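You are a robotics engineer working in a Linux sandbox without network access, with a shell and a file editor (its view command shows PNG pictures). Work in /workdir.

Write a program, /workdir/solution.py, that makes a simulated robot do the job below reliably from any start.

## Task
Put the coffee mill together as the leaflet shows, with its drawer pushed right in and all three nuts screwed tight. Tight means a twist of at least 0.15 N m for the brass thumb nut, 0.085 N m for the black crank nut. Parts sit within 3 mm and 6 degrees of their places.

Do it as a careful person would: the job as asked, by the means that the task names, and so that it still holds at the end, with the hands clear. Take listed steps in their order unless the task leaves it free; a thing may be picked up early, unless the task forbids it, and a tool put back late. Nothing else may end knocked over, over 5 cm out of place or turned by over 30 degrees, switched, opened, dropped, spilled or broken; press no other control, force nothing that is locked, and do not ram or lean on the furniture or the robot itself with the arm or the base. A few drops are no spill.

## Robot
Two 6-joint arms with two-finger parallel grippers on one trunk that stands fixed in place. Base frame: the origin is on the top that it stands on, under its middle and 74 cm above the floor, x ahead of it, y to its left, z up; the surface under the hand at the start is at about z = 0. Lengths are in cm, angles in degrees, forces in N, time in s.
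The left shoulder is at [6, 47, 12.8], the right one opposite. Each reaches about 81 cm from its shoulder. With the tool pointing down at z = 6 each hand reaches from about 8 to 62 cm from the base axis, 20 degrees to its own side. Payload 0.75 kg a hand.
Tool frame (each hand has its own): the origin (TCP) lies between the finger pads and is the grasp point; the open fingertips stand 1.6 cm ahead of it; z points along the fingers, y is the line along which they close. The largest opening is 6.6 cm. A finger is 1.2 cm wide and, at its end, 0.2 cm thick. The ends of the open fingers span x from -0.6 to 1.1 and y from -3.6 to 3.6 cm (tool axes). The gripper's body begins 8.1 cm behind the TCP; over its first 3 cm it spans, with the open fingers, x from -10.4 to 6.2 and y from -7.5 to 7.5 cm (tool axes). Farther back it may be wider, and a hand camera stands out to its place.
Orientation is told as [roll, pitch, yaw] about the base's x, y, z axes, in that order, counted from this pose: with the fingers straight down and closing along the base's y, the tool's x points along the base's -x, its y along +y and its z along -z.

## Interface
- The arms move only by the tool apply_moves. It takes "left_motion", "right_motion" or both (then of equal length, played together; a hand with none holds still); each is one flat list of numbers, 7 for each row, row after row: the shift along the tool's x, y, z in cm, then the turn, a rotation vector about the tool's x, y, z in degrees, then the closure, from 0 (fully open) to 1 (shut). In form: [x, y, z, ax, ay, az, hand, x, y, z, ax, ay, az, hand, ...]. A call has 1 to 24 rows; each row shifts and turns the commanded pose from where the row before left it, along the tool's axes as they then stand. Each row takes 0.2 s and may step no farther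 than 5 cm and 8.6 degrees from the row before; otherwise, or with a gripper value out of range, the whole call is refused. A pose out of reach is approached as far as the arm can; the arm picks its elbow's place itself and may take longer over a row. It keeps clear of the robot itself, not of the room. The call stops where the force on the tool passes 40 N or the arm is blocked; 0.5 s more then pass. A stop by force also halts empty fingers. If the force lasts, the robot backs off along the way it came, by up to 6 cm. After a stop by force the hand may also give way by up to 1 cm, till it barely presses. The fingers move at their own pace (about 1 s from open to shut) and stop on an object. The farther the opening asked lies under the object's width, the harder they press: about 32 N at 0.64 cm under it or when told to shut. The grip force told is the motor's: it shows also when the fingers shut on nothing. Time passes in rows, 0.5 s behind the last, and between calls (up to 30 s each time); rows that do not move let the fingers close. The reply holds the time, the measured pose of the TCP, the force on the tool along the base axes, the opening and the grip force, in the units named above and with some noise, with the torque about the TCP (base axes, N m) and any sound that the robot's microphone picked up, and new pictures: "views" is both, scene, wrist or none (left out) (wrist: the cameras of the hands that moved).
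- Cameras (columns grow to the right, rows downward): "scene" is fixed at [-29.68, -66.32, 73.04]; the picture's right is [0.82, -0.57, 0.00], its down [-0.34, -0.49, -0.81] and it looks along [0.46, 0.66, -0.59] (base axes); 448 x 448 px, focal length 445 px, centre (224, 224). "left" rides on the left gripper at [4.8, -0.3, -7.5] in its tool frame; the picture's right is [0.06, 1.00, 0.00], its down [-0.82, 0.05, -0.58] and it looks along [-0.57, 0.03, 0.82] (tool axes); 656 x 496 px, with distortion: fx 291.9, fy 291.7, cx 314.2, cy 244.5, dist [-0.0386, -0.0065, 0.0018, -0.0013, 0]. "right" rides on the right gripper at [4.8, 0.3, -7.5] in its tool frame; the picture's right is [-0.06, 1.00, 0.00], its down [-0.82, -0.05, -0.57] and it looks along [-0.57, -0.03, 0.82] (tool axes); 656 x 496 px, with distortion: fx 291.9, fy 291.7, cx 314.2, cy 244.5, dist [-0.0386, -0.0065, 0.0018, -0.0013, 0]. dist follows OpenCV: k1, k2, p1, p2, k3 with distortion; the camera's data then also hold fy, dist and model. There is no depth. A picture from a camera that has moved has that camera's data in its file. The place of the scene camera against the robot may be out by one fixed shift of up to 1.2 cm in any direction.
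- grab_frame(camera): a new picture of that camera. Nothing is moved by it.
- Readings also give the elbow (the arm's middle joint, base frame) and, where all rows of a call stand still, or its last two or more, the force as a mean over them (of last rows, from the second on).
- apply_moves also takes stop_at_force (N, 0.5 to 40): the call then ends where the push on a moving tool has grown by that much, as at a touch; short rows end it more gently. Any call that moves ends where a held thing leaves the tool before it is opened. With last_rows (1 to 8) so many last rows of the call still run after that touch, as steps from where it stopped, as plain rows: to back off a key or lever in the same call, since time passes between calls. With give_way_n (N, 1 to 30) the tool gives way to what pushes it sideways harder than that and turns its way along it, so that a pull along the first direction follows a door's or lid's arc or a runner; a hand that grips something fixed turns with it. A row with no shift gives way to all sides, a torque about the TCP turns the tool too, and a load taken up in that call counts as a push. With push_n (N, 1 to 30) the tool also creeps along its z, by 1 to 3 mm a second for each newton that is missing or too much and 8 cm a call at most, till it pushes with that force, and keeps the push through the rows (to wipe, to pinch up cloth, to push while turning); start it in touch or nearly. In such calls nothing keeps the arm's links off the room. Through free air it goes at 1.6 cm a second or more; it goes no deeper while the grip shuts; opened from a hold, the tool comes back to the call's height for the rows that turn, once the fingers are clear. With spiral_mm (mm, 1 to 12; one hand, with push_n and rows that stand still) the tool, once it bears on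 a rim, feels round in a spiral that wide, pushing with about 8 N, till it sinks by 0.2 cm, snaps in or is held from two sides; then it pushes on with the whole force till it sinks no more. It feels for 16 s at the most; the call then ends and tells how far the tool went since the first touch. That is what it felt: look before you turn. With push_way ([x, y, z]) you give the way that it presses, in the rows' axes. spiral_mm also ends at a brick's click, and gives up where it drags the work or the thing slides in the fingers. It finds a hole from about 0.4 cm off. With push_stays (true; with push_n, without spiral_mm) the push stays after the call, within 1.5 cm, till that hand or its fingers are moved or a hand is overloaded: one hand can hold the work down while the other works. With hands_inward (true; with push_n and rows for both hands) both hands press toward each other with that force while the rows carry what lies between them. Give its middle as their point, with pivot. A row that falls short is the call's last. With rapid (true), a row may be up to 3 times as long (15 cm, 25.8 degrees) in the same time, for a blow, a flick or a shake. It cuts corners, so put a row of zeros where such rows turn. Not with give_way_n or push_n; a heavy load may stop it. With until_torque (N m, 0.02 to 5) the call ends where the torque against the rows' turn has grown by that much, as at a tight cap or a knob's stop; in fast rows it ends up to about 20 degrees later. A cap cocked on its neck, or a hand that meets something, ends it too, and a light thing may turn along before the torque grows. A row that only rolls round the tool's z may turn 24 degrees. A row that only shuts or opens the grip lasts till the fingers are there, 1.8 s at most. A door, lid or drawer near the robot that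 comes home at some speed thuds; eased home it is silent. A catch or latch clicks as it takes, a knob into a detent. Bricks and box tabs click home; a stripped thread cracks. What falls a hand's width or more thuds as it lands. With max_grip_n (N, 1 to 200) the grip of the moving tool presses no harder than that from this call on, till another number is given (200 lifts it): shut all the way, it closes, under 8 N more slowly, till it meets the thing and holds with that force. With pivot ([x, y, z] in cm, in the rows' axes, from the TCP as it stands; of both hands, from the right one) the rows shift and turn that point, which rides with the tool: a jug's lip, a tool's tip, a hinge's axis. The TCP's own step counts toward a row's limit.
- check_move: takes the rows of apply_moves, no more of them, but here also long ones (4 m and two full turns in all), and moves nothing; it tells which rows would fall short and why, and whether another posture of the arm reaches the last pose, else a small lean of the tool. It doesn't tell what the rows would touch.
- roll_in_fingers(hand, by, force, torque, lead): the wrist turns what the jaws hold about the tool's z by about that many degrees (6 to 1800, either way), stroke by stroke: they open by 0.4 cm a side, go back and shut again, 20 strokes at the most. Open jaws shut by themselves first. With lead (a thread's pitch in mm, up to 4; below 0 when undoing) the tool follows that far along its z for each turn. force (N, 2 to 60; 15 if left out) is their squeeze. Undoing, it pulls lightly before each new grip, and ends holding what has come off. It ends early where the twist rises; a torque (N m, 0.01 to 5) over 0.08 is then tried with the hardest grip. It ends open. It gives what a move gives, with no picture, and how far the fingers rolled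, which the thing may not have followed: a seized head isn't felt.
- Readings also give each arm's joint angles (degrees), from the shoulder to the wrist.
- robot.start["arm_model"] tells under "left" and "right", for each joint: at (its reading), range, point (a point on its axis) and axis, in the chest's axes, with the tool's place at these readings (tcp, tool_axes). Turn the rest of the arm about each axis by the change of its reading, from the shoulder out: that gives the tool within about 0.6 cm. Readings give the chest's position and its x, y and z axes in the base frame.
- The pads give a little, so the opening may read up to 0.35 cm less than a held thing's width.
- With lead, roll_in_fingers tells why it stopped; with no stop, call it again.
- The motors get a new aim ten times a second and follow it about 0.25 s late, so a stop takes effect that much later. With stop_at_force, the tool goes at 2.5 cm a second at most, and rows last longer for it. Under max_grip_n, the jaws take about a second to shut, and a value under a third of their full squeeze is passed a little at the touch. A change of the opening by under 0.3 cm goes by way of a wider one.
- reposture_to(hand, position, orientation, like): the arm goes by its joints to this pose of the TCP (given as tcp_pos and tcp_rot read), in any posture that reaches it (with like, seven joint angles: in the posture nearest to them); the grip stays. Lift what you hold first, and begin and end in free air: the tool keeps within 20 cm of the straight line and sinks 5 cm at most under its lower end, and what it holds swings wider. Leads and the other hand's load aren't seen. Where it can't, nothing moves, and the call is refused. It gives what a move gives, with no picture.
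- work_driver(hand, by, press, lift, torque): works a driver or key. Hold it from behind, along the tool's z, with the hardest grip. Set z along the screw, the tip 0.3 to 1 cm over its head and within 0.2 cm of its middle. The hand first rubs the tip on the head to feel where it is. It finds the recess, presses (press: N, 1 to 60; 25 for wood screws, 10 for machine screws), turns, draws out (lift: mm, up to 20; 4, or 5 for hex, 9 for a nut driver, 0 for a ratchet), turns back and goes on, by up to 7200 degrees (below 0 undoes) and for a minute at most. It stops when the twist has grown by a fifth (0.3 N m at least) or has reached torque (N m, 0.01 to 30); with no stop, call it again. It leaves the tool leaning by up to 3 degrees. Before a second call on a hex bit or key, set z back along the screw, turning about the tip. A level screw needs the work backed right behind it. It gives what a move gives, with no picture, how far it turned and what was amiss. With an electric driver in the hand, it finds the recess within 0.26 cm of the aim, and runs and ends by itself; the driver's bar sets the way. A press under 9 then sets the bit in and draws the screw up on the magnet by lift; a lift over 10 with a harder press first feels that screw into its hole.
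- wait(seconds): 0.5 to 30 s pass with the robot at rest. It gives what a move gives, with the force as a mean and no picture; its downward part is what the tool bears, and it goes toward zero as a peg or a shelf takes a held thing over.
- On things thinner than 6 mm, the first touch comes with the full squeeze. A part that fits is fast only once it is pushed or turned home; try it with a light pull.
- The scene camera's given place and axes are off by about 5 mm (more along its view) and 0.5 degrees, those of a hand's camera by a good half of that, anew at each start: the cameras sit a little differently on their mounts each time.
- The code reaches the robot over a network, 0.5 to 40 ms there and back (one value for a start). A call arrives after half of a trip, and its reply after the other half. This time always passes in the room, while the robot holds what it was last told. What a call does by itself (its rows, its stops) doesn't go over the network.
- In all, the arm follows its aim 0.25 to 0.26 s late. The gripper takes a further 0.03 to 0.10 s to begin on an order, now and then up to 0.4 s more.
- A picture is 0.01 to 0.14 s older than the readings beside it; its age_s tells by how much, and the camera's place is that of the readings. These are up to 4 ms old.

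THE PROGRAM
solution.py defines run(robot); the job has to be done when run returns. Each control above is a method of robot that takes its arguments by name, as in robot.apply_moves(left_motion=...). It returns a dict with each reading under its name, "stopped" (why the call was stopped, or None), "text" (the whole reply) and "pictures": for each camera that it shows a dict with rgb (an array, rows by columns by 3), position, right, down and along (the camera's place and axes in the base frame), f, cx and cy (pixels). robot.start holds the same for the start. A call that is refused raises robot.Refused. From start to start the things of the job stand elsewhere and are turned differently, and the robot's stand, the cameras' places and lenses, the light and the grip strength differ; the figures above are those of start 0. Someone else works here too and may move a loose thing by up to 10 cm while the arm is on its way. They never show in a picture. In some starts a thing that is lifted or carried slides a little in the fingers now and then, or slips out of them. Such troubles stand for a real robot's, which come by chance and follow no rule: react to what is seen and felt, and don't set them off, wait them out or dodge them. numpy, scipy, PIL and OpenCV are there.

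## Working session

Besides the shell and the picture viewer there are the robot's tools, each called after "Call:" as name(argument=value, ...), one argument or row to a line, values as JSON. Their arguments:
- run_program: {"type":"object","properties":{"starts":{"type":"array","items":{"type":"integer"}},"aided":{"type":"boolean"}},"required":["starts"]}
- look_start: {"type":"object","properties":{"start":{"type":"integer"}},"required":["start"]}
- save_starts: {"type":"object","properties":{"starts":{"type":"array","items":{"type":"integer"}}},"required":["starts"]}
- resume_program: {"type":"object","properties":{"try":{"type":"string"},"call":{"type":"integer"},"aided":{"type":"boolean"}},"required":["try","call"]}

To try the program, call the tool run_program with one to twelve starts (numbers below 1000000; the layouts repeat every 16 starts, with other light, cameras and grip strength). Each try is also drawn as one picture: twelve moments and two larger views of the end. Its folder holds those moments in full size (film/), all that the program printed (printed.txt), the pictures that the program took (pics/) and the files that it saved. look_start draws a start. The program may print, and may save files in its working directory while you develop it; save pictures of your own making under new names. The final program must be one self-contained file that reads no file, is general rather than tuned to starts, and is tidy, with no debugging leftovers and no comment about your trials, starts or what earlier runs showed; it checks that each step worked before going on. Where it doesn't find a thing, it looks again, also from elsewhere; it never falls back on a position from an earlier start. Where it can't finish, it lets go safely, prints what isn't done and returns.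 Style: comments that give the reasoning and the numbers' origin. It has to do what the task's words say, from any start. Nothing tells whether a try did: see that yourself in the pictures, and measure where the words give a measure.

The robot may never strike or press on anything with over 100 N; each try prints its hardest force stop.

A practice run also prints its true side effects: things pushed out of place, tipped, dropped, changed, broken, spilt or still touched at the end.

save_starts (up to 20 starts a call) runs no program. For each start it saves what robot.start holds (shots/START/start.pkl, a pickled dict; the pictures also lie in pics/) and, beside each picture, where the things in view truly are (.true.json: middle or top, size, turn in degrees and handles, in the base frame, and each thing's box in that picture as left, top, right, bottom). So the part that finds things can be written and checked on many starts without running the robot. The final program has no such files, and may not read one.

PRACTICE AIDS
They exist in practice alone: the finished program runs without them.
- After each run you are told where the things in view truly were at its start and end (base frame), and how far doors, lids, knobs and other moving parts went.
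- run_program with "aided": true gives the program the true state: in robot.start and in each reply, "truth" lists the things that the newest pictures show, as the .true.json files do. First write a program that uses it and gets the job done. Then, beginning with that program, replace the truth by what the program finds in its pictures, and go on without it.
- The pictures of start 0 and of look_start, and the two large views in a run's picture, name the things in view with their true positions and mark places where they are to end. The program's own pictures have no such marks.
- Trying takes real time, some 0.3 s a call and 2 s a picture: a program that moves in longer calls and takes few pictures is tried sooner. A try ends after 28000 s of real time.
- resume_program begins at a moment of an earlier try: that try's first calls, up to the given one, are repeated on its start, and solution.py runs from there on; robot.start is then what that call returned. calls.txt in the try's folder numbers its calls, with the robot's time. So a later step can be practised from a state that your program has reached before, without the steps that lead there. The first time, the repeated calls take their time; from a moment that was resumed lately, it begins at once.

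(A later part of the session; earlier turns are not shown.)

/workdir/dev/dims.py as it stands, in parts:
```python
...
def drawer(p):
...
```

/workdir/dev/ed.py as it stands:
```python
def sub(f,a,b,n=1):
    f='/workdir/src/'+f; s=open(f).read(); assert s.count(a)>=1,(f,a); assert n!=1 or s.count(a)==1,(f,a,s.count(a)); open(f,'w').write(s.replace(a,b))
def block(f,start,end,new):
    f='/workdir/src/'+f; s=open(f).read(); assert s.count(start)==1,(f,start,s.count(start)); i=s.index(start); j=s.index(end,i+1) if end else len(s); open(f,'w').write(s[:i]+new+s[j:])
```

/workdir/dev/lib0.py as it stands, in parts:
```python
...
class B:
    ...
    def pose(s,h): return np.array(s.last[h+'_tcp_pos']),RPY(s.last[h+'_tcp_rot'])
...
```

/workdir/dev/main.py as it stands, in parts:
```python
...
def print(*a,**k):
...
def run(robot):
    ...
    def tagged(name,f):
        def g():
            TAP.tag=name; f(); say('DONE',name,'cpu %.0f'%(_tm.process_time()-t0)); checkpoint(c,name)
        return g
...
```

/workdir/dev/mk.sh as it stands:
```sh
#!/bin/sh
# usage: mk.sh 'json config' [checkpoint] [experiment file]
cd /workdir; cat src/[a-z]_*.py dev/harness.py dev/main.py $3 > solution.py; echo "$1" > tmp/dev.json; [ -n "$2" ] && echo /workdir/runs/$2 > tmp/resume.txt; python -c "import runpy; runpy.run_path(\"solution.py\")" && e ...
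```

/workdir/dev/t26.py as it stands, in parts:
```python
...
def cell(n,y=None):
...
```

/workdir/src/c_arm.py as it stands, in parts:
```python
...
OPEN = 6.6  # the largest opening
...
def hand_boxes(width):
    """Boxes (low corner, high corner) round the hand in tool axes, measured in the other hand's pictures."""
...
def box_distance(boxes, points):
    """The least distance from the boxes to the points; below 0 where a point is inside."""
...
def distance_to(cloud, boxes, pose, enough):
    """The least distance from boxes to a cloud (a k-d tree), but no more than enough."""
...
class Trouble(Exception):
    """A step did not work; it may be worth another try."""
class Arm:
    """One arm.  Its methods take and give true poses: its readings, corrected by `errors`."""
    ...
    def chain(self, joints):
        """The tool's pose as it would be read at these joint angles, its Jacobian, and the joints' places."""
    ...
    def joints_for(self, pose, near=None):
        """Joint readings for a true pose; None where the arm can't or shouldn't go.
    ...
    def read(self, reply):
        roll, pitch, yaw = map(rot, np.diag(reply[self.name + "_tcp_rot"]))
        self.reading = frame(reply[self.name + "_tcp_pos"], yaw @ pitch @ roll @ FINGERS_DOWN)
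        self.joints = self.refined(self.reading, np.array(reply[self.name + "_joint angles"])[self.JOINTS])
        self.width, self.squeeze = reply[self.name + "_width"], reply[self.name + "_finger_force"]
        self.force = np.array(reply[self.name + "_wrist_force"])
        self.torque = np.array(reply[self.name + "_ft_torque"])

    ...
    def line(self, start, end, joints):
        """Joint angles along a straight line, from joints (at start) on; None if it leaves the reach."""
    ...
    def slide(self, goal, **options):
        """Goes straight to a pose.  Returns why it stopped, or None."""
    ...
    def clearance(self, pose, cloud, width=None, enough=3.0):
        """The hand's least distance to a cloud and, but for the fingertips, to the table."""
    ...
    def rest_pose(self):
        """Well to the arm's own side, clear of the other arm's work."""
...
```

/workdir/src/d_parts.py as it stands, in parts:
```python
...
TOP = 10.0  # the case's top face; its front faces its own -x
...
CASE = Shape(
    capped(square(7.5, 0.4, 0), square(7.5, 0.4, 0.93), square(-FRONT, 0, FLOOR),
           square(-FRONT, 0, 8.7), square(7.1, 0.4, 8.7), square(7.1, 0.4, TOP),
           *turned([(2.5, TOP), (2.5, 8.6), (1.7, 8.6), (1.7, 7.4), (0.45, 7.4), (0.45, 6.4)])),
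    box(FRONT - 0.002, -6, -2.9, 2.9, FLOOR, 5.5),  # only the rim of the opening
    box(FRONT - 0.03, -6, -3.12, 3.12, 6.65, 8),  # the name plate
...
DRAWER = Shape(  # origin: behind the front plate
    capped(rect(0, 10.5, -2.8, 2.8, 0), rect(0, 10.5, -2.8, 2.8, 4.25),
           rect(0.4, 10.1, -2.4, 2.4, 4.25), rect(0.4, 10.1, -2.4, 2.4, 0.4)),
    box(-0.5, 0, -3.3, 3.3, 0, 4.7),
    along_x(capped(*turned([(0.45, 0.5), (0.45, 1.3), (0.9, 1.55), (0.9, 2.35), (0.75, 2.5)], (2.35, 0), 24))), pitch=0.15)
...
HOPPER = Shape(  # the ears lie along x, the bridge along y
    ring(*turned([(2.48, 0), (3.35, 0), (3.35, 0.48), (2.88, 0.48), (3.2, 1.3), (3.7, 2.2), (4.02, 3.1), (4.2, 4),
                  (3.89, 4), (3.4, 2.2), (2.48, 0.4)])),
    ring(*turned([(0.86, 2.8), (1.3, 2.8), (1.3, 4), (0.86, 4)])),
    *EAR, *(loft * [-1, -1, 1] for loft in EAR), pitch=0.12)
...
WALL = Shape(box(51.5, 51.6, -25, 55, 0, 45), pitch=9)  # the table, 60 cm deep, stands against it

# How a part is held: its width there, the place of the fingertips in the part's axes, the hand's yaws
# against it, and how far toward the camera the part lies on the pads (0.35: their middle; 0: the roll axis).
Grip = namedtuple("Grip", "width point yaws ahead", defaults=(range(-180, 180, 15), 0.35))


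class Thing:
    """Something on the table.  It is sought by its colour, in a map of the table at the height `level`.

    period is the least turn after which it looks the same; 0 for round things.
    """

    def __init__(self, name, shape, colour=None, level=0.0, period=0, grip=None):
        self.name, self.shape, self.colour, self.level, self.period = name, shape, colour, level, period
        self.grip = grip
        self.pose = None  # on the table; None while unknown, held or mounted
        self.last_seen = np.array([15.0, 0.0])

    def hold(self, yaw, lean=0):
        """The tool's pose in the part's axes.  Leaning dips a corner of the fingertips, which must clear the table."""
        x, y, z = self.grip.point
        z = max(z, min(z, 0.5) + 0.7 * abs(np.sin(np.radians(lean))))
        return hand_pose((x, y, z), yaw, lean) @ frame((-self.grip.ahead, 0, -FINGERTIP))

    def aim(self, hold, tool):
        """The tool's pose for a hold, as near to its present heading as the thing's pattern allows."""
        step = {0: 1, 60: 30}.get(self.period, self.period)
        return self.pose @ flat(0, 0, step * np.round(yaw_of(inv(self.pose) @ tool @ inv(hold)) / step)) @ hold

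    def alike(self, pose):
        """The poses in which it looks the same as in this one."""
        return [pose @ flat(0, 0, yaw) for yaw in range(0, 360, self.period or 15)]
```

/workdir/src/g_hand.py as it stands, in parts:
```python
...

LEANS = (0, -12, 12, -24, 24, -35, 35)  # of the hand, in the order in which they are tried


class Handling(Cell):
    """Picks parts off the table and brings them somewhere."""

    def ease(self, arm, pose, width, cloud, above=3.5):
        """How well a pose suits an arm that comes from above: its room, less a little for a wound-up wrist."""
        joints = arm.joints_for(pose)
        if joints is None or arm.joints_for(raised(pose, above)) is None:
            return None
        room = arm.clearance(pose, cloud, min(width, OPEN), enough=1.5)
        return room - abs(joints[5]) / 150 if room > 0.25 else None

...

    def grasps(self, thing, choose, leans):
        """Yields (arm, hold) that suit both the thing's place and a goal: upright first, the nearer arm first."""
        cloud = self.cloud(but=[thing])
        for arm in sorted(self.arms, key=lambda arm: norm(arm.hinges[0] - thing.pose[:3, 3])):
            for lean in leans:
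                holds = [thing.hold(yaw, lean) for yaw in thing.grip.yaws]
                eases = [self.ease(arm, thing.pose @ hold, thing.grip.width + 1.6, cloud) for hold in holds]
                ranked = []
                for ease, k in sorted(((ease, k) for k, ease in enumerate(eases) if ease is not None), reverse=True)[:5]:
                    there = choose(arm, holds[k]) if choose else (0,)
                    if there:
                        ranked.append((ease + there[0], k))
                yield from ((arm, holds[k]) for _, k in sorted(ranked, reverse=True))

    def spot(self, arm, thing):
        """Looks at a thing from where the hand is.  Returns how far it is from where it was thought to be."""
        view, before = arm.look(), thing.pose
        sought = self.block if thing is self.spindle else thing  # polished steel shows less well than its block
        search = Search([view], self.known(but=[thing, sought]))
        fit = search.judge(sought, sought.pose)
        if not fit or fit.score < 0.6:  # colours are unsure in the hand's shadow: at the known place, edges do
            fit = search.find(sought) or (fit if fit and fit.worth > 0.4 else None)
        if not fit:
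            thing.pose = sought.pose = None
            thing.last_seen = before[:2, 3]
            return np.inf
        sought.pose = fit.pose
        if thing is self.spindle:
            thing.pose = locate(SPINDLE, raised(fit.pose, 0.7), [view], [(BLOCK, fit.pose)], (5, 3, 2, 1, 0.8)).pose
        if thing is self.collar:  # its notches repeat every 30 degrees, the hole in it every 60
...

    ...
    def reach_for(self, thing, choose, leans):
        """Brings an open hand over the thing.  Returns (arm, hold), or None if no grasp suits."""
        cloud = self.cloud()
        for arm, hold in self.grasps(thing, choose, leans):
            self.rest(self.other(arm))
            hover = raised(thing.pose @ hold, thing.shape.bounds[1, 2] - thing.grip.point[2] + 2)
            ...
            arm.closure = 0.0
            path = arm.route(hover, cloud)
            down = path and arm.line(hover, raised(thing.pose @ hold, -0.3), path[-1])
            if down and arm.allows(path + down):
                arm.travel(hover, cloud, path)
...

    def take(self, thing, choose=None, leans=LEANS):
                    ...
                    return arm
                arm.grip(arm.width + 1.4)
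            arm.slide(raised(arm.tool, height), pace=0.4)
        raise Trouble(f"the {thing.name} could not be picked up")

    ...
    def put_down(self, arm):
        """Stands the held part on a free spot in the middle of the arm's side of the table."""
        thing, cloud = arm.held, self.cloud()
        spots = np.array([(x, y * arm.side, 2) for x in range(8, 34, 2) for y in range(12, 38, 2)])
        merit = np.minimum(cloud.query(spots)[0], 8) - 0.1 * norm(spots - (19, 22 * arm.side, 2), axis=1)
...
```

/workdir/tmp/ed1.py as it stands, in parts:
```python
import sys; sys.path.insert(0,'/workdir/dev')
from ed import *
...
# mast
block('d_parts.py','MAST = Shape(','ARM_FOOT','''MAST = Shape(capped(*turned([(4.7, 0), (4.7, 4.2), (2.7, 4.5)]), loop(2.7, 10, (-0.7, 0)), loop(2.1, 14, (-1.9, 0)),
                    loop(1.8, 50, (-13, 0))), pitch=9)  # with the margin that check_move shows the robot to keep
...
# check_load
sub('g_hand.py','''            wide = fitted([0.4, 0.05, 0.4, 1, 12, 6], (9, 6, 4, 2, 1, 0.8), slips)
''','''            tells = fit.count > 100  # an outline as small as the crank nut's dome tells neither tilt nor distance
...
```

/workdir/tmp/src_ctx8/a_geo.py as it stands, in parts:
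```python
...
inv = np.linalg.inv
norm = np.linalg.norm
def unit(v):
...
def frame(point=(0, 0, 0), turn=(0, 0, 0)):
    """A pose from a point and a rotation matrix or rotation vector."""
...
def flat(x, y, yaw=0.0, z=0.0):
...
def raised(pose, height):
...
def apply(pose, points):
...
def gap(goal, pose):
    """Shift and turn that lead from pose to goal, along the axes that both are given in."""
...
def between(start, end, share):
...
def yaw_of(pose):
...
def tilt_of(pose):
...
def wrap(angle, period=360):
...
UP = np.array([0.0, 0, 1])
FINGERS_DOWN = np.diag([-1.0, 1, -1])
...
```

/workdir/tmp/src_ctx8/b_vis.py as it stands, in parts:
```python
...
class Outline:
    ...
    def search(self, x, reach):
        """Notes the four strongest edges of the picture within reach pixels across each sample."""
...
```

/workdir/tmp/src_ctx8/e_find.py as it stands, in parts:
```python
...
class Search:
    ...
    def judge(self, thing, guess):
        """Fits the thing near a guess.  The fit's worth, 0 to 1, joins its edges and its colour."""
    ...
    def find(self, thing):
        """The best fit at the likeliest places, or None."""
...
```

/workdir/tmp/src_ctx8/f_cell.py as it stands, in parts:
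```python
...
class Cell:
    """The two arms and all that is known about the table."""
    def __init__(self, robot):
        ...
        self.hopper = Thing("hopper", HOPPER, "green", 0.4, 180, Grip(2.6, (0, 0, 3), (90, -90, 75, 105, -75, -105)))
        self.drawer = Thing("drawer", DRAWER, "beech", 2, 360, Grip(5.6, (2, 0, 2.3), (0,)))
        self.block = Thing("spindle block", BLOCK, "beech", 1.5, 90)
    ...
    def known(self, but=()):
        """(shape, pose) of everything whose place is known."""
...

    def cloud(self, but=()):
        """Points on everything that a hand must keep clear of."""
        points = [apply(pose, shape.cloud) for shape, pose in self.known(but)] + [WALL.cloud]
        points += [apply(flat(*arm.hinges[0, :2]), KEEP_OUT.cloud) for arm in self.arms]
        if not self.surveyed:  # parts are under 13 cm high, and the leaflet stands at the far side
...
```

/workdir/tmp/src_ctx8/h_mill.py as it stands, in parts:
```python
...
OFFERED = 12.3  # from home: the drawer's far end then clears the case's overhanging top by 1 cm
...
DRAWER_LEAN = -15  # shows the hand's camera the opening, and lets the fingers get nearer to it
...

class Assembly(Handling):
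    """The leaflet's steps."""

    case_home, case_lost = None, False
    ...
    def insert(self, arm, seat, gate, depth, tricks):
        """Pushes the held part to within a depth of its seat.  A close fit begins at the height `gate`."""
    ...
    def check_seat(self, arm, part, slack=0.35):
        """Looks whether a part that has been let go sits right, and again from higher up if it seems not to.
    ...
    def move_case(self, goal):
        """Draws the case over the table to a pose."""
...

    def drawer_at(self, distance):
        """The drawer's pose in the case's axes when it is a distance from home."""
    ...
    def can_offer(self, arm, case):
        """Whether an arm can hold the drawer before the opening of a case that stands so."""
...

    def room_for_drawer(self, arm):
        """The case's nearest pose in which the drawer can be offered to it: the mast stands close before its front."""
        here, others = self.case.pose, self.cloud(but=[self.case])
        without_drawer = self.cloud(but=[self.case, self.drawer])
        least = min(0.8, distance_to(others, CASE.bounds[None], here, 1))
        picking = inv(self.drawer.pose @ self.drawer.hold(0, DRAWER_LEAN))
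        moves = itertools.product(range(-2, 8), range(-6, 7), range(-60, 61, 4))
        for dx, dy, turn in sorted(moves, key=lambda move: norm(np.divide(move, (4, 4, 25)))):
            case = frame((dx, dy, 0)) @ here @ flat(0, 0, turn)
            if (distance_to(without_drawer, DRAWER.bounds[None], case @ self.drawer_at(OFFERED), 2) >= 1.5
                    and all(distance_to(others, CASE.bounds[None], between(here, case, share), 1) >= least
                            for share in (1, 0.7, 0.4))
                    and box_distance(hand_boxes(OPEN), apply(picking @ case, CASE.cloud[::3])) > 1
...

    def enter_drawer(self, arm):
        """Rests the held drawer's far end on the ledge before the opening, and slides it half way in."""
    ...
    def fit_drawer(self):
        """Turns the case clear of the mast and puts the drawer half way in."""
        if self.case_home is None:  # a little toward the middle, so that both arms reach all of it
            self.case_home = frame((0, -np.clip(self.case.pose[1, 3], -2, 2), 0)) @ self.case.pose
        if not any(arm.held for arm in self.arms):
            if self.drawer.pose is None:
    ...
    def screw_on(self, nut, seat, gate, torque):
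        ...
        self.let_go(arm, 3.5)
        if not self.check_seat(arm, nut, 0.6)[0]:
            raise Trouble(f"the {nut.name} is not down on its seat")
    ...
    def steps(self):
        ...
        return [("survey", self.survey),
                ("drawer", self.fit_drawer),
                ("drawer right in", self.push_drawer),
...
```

```bash
cd /workdir; cat > tmp/ed2.py <<'EOF'
import sys; sys.path.insert(0,'/workdir/dev')
from ed import *
block('d_parts.py','# How a part is held','class Thing','''# How a part is held: its width there, the place of the fingertips in the part's axes, the hand's yaws
# against it, how far toward the camera the part lies on the pads (0.35: their middle; 0: the roll axis),
# and the shifts of that place along the part's x that will do for merely setting it aside.
Grip = namedtuple("Grip", "width point yaws ahead shifts", defaults=(range(-180, 180, 15), 0.35, (0,)))


''')
sub('f_cell.py','Grip(5.6, (2, 0, 2.3), (0,))','Grip(5.6, (2, 0, 2.3), (0,), shifts=(0, 3, 5))')
sub('f_cell.py','''    def cloud(self, but=()):
        """Points on everything that a hand must keep clear of."""
        points = [apply(pose, shape.cloud) for shape, pose in self.known(but)] + [WALL.cloud]
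''','''    def cloud(self, but=(), more=()):
        """Points on everything that a hand must keep clear of, and on more (shape, pose)."""
        points = [apply(pose, shape.cloud) for shape, pose in (*self.known(but), *more)] + [WALL.cloud]
''')
sub('g_hand.py','''they are tried
''','''they are tried
ROOMY, TIGHT = 0.8, 0.25  # room round the hand: beyond all errors of its place, and the least worth trying
''')
sub('g_hand.py','''    def ease(self, arm, pose, width, cloud, above=3.5):''','''    def ease(self, arm, pose, width, cloud, above=3.5, needed=TIGHT):''')
sub('g_hand.py','''if room > 0.25 else None''','''if room > needed else None''')
block('g_hand.py','    def grasps(','                ranked = []','''    def grasps(self, thing, cloud, needed, choose=None, leans=LEANS, shifts=(0,)):
        """Yields (arm, hold) that suit both the thing's place and a goal: upright first, the nearer arm first."""
        for arm in sorted(self.arms, key=lambda arm: norm(arm.hinges[0] - thing.pose[:3, 3])):
            for lean in leans:
                holds = [flat(shift, 0) @ thing.hold(yaw, lean) for yaw in thing.grip.yaws for shift in shifts]
                eases = [self.ease(arm, thing.pose @ hold, thing.grip.width + 1.6, cloud, needed=needed) for hold in holds]
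''')
sub('g_hand.py','''        cloud = self.cloud()
        for arm, hold in self.grasps(thing, choose, leans):
''','''        cloud, others, shifts = self.cloud(), self.cloud(but=[thing]), (0,) if choose else thing.grip.shifts
        for arm, hold in itertools.chain(*(self.grasps(thing, others, room, choose, leans, shifts) for room in (ROOMY, TIGHT))):
''')
sub('g_hand.py','''            down = path and arm.line(hover, raised(thing.pose @ hold, -0.3), path[-1])
''','''            beyond = frame(-0.3 * (UP + unit(hover[:3, 3] * [1, 1, 0])))  # a little deeper, and nearer to the mast
            down = path and arm.line(hover, beyond @ thing.pose @ hold, path[-1])
''')
sub('g_hand.py','''        fit = search.judge(sought, sought.pose)
        if not fit or fit.score < 0.6:  # colours are unsure in the hand's shadow: at the known place, edges do
            fit = search.find(sought) or (fit if fit and fit.worth > 0.4 else None)
        if not fit:
            thing.pose = sought.pose = None
            thing.last_seen = before[:2, 3]
            return np.inf
''','''        fit = search.judge(sought, sought.pose)
        if not fit:  # its place is hidden from here; the fingers will tell
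            return 0.0
        if fit.score < 0.6:  # colours are unsure in the hand's shadow: at the known place, edges do
            fit = search.find(sought) or (fit if fit.worth > 0.4 else None)
        if not fit:
            thing.forget()
            return np.inf
''')
sub('g_hand.py','''                arm.grip(arm.width + 1.4)
            arm.slide(raised(arm.tool, height), pace=0.4)''','''                arm.grip(max(arm.width, thing.grip.width) + 1.4)
                thing.forget()
            arm.slide(raised(arm.tool, height), pace=0.4)''')
sub('d_parts.py','''    def hold(self, yaw, lean=0):''','''    def forget(self):
        self.last_seen, self.pose = self.pose[:2, 3], None

    def hold(self, yaw, lean=0):''')
sub('h_mill.py','''        if not self.check_seat(arm, nut, 0.6)[0]:''','''        if not self.check_seat(arm, nut, 1 if nut is self.crank_nut else 0.6)[0]:  # a dome shows its height poorly''')
block('h_mill.py','    def room_for_drawer','    def enter_drawer','''    def room_for_drawer(self, arm):
        """The case's nearest pose in which the drawer can be offered to it: the mast stands close before its front."""
        others = self.cloud(but=[self.case, self.drawer])
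        picking = self.drawer.pose @ self.drawer.hold(0, DRAWER_LEAN)
        for case in self.places_for_case(range(-60, 61, 4)):
            if (distance_to(others, DRAWER.bounds[None], case @ self.drawer_at(OFFERED), 2) >= 1.5
                    and clear_of_case(picking, OPEN, case)
                    and all(self.can_offer(arm, case @ flat(0, 0, error)) for error in (3, -3))):
                return case
        raise Trouble("there is no room to put the drawer in")

''')
sub('h_mill.py','''    def drawer_at(self, distance):''','''    def places_for_case(self, turns):
        """Yields the poses that the case can be drawn to without touching anything, the nearest first."""
        here, others = self.case.pose, self.cloud(but=[self.case])
        least = min(ROOMY, distance_to(others, CASE.bounds[None], here, 1))
        moves = itertools.product(range(-2, 8), range(-6, 7), turns)
        for dx, dy, turn in sorted(moves, key=lambda move: norm(np.divide(move, (4, 4, 25)))):
            case = frame((dx, dy, 0)) @ here @ flat(0, 0, turn)
            if all(distance_to(others, CASE.bounds[None], between(here, case, share), 1) >= least for share in (1, 0.7, 0.4)):
                yield case

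    def free_parts(self):
        """Sets aside what lies so near the mast that no hand would get at it well once the mill has grown."""
        if self.case_home is None:  # a little toward the middle, so that both arms reach all of it
            self.case_home = frame((0, -np.clip(self.case.pose[1, 3], -2, 2), 0)) @ self.case.pose
        mill = [(CASE, self.case_home), (HOPPER, self.case_home @ flat(0, 0, -45, TOP))]
        fixed = self.cloud(but=[self.case, *self.loose], more=mill)
        for arm in self.arms:
            if arm.held:
                self.put_down(arm)
        for part in self.loose:
            if part.grip and part.pose is not None and not any(self.grasps(part, fixed, ROOMY)):
                grasps = self.grasps(part, self.cloud(but=[self.case, part]), ROOMY + 0.2, shifts=part.grip.shifts)
                tools = [part.pose @ hold for _, hold in grasps]
                for case in self.places_for_case([0]):
                    if any(clear_of_case(tool, part.grip.width + 1.6, case) for tool in tools):
                        self.move_case(case)
                        self.put_down(self.take(part))
                        break

    def drawer_at(self, distance):''')
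sub('h_mill.py','''        if self.case_home is None:  # a little toward the middle, so that both arms reach all of it
            self.case_home = frame((0, -np.clip(self.case.pose[1, 3], -2, 2), 0)) @ self.case.pose
        if not any(arm.held''','''        if not any(arm.held''')
sub('h_mill.py','''

class Assembly(Handling):''','''

def clear_of_case(tool, width, case):
    return box_distance(hand_boxes(min(width, OPEN)), apply(inv(tool) @ case, CASE.cloud[::3])) > 1.2


class Assembly(Handling):''')
sub('h_mill.py','''                ("drawer", self.fit_drawer),''','''                ("parts within reach", self.free_parts),
                ("drawer", self.fit_drawer),''')
EOF
python tmp/ed2.py; grep -n "block" src/g_hand.py; cat > dev/t38.py <<'EOF'
"""whole job on the kinematic stand-in, with vision stubbed: t38.py layouts..."""
from t26 import *
S.say=lambda *a:None; S._true=lambda n:(); S._txt=lambda r:''
Assembly.sight=lambda s,a,but=():(None,s.case.pose)
class X: pass
def insp(s,v,case,part,*a):
    f=X(); f.pose=s.mounted[part]; f.score=.9; f.x=np.zeros(6); return f
Assembly.inspect=insp; Handling.spot=lambda s,a,t:0; Handling.check_load=lambda s,a,v:None; Arm.look=lambda a:None
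g=Arm.grip; WIDTH=0
def grip(a,w,force=200):
    r=g(a,w,force)
    if w==0: a.width=1.85 if force==5 else WIDTH; a.closure=1-a.width/6.6
    return r
Arm.grip=grip
def press(a,f,d=0,**k): a.slide(raised(a.tool,-d))
Arm.press=press
ro=Arm.roll
def roll(a,angle,adv=0,**k):
    for _ in range(40): ro(a,angle/40,adv/40)
    a.torque=np.array([0,0,.3 if k or angle==2.5 else a.torque[2]]); a.reply={}
Arm.roll=roll
Arm.slack=lambda a:np.zeros(6)
tk=Handling.take
def take(s,t,*a,**k):
    global WIDTH; WIDTH=t.grip.width; arm=tk(s,t,*a,**k); lean=180-tilt_of(arm.tool)
    if lean>3: print('%s:%s%.0f'%(t.name,arm.name[0],lean),end=' ')
    return arm
Handling.take=take
pd=Handling.put_down
def put(s,a):
    t=a.held; pd(s,a); print('PUT',t.name,t.pose[:2,3].round(),'%.0f'%yaw_of(t.pose),end=' ')
Handling.put_down=put
mv=Assembly.move_case
def move(s,g):
    global WIDTH; WIDTH=4.65; print('case',gap(g,s.case.pose)[[0,1,5]].round(),end=' '); return mv(s,g)
Assembly.move_case=move
for a in sys.argv[1:]:
  n=int(a)
  for y in (2,-3):
    if (n,y) in ((1,-3),(12,-3)) and 0: continue
    Cell_rest=Cell.rest; Cell.rest=lambda s,a:None; c=cell(n,y); Cell.rest=Cell_rest; F=c.robot
    if abs(c.case.pose[1,3]-y)>1: continue
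    for arm in c.arms:
        q=arm.joints_for(arm.rest_pose()); T=arm.chain(q)[0]; h=arm.name
        F.o.update({h+'_tcp_pos':T[:3,3],h+'_tcp_rot':fake.Rotation.from_matrix(T[:3,:3]@FINGERS_DOWN).as_euler('xyz',degrees=True),h+'_joint angles':np.insert(q,2,0)}); arm.read(F.o); F.arms[h].read(F.o)
    missing=[t for t in c.loose if t.pose is None]
    Handling.seek=lambda s,t:(_ for _ in ()).throw(Trouble('missing'))
    print('\n',n,y,end=': '); t0=time.time()
    for name,f in c.steps()[1:]:
        t=time.time()
        try: f()
        except Trouble as e: print('!!',name,e,end=' ')
        if time.time()-t>6: print('(%s %.0fs)'%(name,time.time()-t),end=' ')
    print('cpu %.0f'%(time.time()-t0),end='',flush=True)
EOF
cd dev; (OMP_NUM_THREADS=1 timeout 550 python t38.py 13 15 11 2 4 7 0 1 > ../tmp/a.txt 2>&1) & (OMP_NUM_THREADS=1 timeout 550 python t38.py 3 5 6 8 9 10 12 14 > ../tmp/b.txt 2>&1); wait; cat ../tmp/a.txt ../tmp/b.txt
```

```text
45:        sought = self.block if thing is self.spindle else thing  # polished steel shows less well than its block
65:        sought = self.block if thing is self.spindle else thing
144:        if thing is self.spindle:  # it only stands in its block
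145:            places = [thing.alike(raised(self.block.pose, 0.7))]

 13 2: (parts within reach 13s) case [  1.   2. -24.] drawer:l15 case [-1. -4. 24.] spindle:l12 !! first thumb nut the thumb nut could not be picked up (first thumb nut 11s) cover:r12 !! crank nut missing cpu 40
 15 2: case [0. 0. 0.] PUT drawer [14. 22.] -90 case [  0.  -2. -32.] drawer:l15 case [ 0.  0. 32.] spindle:l12 bush:r12 cpu 24
 15 -3: case [0. 0. 0.] PUT drawer [12. 21.] -60 case [  2.   2. -32.] drawer:l15 case [-2.  0. 32.] spindle:l12 bush:r12 cpu 23
 11 2: case [0. 1. 0.] thumb nut:r24 PUT thumb nut [ 14. -26.] 180 (parts within reach 8s) case [  2.   0. -24.] drawer:l15 case [-2. -3. 24.] spindle:l12 crank nut:r12 cpu 30
 11 -3: case [3. 0. 0.] PUT thumb nut [ 14. -26.] 0 (parts within reach 10s) case [  0.   3. -28.] drawer:l15 case [-3. -1. 28.] spindle:l12 crank nut:r12 cpu 30
 2 -3: case [4. 0. 0.] thumb nut:r12 PUT thumb nut [ 14. -32.] 30 (parts within reach 14s) case [  1.   2. -28.] drawer:l15 case [-5.  0. 28.] thumb nut:r12 !! second thumb nut missing crank nut:r12 cpu 30
 4 2: case [0. 1. 0.] thumb nut:r24 PUT thumb nut [ 16. -24.] -30 (parts within reach 8s) case [  0.   1. -20.] drawer:l15 case [ 0. -4. 20.] cpu 27
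 4 -3: case [2. 4. 0.] thumb nut:r12 PUT thumb nut [ 16. -24.] -90 (parts within reach 13s) case [  0.   1. -24.] drawer:l15 case [-2. -3. 24.] crank:r12 cpu 32
 7 2: case [0. 0. 0.] thumb nut:r24 PUT thumb nut [  8. -12.] -90 (parts within reach 7s) case [  3.  -2. -28.] drawer:l15 case [-3.  0. 28.] cpu 28
 7 -3: case [4. 0. 0.] thumb nut:r12 PUT thumb nut [  8. -12.] -90 (parts within reach 12s) case [  0.   0. -36.] drawer:l15 case [-4.  2. 36.] cpu 31
 0 2: case [  2.   0. -24.] drawer:l15 case [-2. -2. 24.] spindle:l12 thumb nut:r12 cpu 22
 0 -3: case [  2.   2. -32.] drawer:l15 case [-2.  0. 32.] spindle:l12 thumb nut:r12 crank:r12 cpu 22
 1 2: case [  0.   1. -24.] drawer:l15 case [ 0. -3. 24.] spindle:l12 !! ring burr missing cover:r12 cpu 18
 1 -3: case [  0.   3. -32.] drawer:l15 case [ 0. -1. 32.] spindle:l12 !! ring burr missing thumb nut:r12 cover:r12 cpu 19
 3 2: case [  0.   2. -20.] drawer:l15 case [ 0. -4. 20.] spindle:l12 crank nut:r12 cpu 21
 5 2: case [  1.   2. -20.] drawer:l15 case [-1. -4. 20.] spindle:l24 crank nut:r12 cpu 24
 5 -3: case [  2.   2. -32.] drawer:l15 case [-2.  0. 32.] spindle:l24 crank nut:r12 cpu 23
 6 2: case [  2.   0. -24.] drawer:l15 case [-2. -2. 24.] !! spindle missing cpu 20
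 6 -3: case [  2.   2. -32.] drawer:l15 case [-2.  0. 32.] !! spindle missing cpu 19
 8 2: case [  3.   0. -24.] drawer:l15 case [-3. -2. 24.] bush:r12 crank nut:r12 cpu 22
 8 -3: case [  2.   2. -32.] drawer:l15 case [-2.  0. 32.] bush:r12 crank nut:r12 cpu 22
 9 -3: case [  2.   2. -32.] drawer:l15 case [-2.  0. 32.] thumb nut:r12 !! second thumb nut missing bush:r12 crank nut:r24 cpu 20
 10 2: case [  0.   2. -20.] drawer:l15 case [ 0. -4. 20.] spindle:l12 thumb nut:r12 crank nut:r12 cpu 23
 12 2: case [  1.   1. -24.] drawer:l15 case [-1. -3. 24.] spindle:l12 cpu 21
 12 -3: case [  2.   2. -32.] drawer:l15 case [-2.  0. 32.] spindle:l12 cover:r12 cpu 23
 14 2: case [  1.   1. -24.] drawer:l15 case [-1. -3. 24.] ring burr:l12 !! second thumb nut missing !! crank nut missing cpu 17
 14 -3: case [  2.   2. -32.] drawer:l15 case [-2.  0. 32.] ring burr:l12 !! second thumb nut missing !! crank nut missing cpu 17
```

```bash
cd /workdir/dev; cat > t39.py <<'EOF'
from t26 import *
c=cell(13,2); part=[t for t in c.thumb_nuts if t.pose[0,3]>5][0]
cloud=c.cloud(but=[c.case,part]); H=[]
for lean in LEANS:
    for yaw in part.grip.yaws:
        tool=part.pose@part.hold(yaw,lean); r=c.left.clearance(tool,cloud,3.66,1.5)
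        if r>.5:
            ok=''.join(a.name[0] for a in c.arms if c.ease(a,tool,3.66,cloud) is not None)
            if ok: H.append((lean,round(wrap(yaw+yaw_of(part.pose))),round(r,1),ok,tool))
print([h[:4] for h in H])
for case in c.places_for_case([0]):
    d=gap(case,c.case.pose)[:2]
    if d[0]<2 or d[1]%2: continue
    b=max((min(h[2],box_distance(hand_boxes(3.66),apply(inv(h[4])@case,CASE.cloud[::3]))),h[:4]) for h in H)
    print(d,'%.1f'%b[0],b[1])
EOF
python t39.py
```

```text
[(0, 161, 0.7, 'lr'), (0, -124, 0.6, 'lr'), (0, 56, 0.6, 'lr'), (-12, 161, 1.1, 'lr'), (-12, -139, 0.6, 'lr'), (-12, -124, 1.0, 'lr'), (12, -19, 1.1, 'lr'), (12, -4, 1.5, 'lr'), (12, 11, 1.5, 'lr'), (12, 26, 1.5, 'lr'), (12, 41, 1.5, 'lr'), (12, 56, 1.0, 'lr'), (-24, 146, 0.7, 'lr'), (-24, 161, 1.5, 'lr'), (-24, 176, 1.5, 'lr'), (-24, -169, 1.5, 'lr'), (-24, -154, 1.5, 'lr'), (-24, -139, 1.5, 'lr'), (-24, -124, 1.3, 'lr'), (-24, -109, 0.6, 'lr'), (24, -34, 0.7, 'lr'), (24, -19, 1.5, 'lr'), (24, -4, 1.5, 'lr'), (24, 11, 1.5, 'lr'), (24, 26, 1.5, 'lr'), (24, 41, 1.5, 'lr'), (24, 56, 1.3, 'lr'), (24, 71, 0.6, 'lr'), (-35, 131, 0.5, 'lr'), (-35, 146, 1.1, 'lr'), (-35, 161, np.float64(1.4), 'lr'), (-35, 176, np.float64(1.4), 'lr'), (-35, -169, np.float64(1.4), 'lr'), (-35, -154, np.float64(1.4), 'lr'), (-35, -139, np.float64(1.4), 'lr'), (-35, -124, np.float64(1.4), 'l'), (-35, -109, 1.0, 'l'), (35, -34, 1.0, 'lr'), (35, -19, np.float64(1.5), 'lr'), (35, -4, np.float64(1.5), 'lr'), (35, 11, np.float64(1.5), 'lr'), (35, 26, np.float64(1.5), 'lr'), (35, 41, np.float64(1.5), 'lr')]
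[2. 0.] 0.0 (0, 56, 0.6, 'lr')
[ 2. -2.] 0.3 (0, 56, 0.6, 'lr')
[2. 2.] -0.0 (0, 56, 0.6, 'lr')
[3. 0.] 0.6 (0, 56, 0.6, 'lr')
[ 3. -2.] 0.6 (0, 56, 0.6, 'lr')
[3. 2.] 0.6 (0, 56, 0.6, 'lr')
[4. 0.] 0.7 (0, 161, 0.7, 'lr')
[ 4. -2.] 0.7 (0, 161, 0.7, 'lr')
[4. 2.] 0.7 (0, 161, 0.7, 'lr')
[5. 0.] 0.7 (0, 161, 0.7, 'lr')
[ 5. -2.] 0.7 (0, 161, 0.7, 'lr')
[5. 2.] 0.7 (0, 161, 0.7, 'lr')
```

```bash
cd /workdir; cat > tmp/ed3.py <<'EOF'
import sys; sys.path.insert(0,'/workdir/dev')
from ed import *
block('h_mill.py','    def free_parts','    def drawer_at','''    def room_to_take(self, part):
        """The case's nearest pose in which a hand gets at a part well, or else at all; None if there is none."""
        others = self.cloud(but=[self.case, part])
        for needed in (ROOMY + 0.2, TIGHT + 0.2):
            tools = [part.pose @ hold for _, hold in self.grasps(part, others, needed, shifts=part.grip.shifts)]
            for case in self.places_for_case([0]):
                if any(clear_of_case(tool, part.grip.width + 1.6, case) for tool in tools):
                    return case
        return None

    def free_parts(self):
        """Sets aside what lies so near the mast that no hand would get at it well once the mill has grown."""
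        if self.case_home is None:  # a little toward the middle, so that both arms reach all of it
            self.case_home = frame((0, -np.clip(self.case.pose[1, 3], -2, 2), 0)) @ self.case.pose
        mill = [(CASE, self.case_home), (HOPPER, self.case_home @ flat(0, 0, -45, TOP))]
        fixed = self.cloud(but=[self.case, *self.loose], more=mill)
        for arm in self.arms:
            if arm.held:
                self.put_down(arm)
        for part in self.loose:
            if part.grip and part.pose is not None and not any(self.grasps(part, fixed, ROOMY)):
                case = self.room_to_take(part)
                if case is not None:
                    self.move_case(case)
                    self.put_down(self.take(part))

''')
sub('g_hand.py','for y in range(12, 38, 2)','for y in range(14, 38, 2)')
EOF
python tmp/ed3.py; cd dev;  (OMP_NUM_THREADS=1 timeout 550 python t38.py 13 > ../tmp/a.txt 2>&1) & (OMP_NUM_THREADS=1 timeout 550 python t38.py 7 > ../tmp/b.txt 2>&1); wait; cat ../tmp/a.txt ../tmp/b.txt
```

```text
 13 2: case [5. 0. 0.] PUT thumb nut [32. 36.] 0 (parts within reach 26s) case [  1.   1. -16.] drawer:l15 case [-6. -3. 16.] spindle:l12 cover:r12 !! crank nut missing cpu 40
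 7 2: case [0. 0. 0.] thumb nut:r24 PUT thumb nut [ 26. -36.] 150 (parts within reach 6s) case [  3.  -2. -28.] drawer:l15 case [-3.  0. 28.] cpu 27
 7 -3: case [4. 0. 0.] thumb nut:r12 PUT thumb nut [ 26. -36.] 150 (parts within reach 12s) case [ 1. -2. 12.] drawer:l15 case [ -5.   4. -12.] cpu 32
```

```bash
cd /workdir; sh dev/mk.sh '{"cap":2800}'
```

```text
built
```

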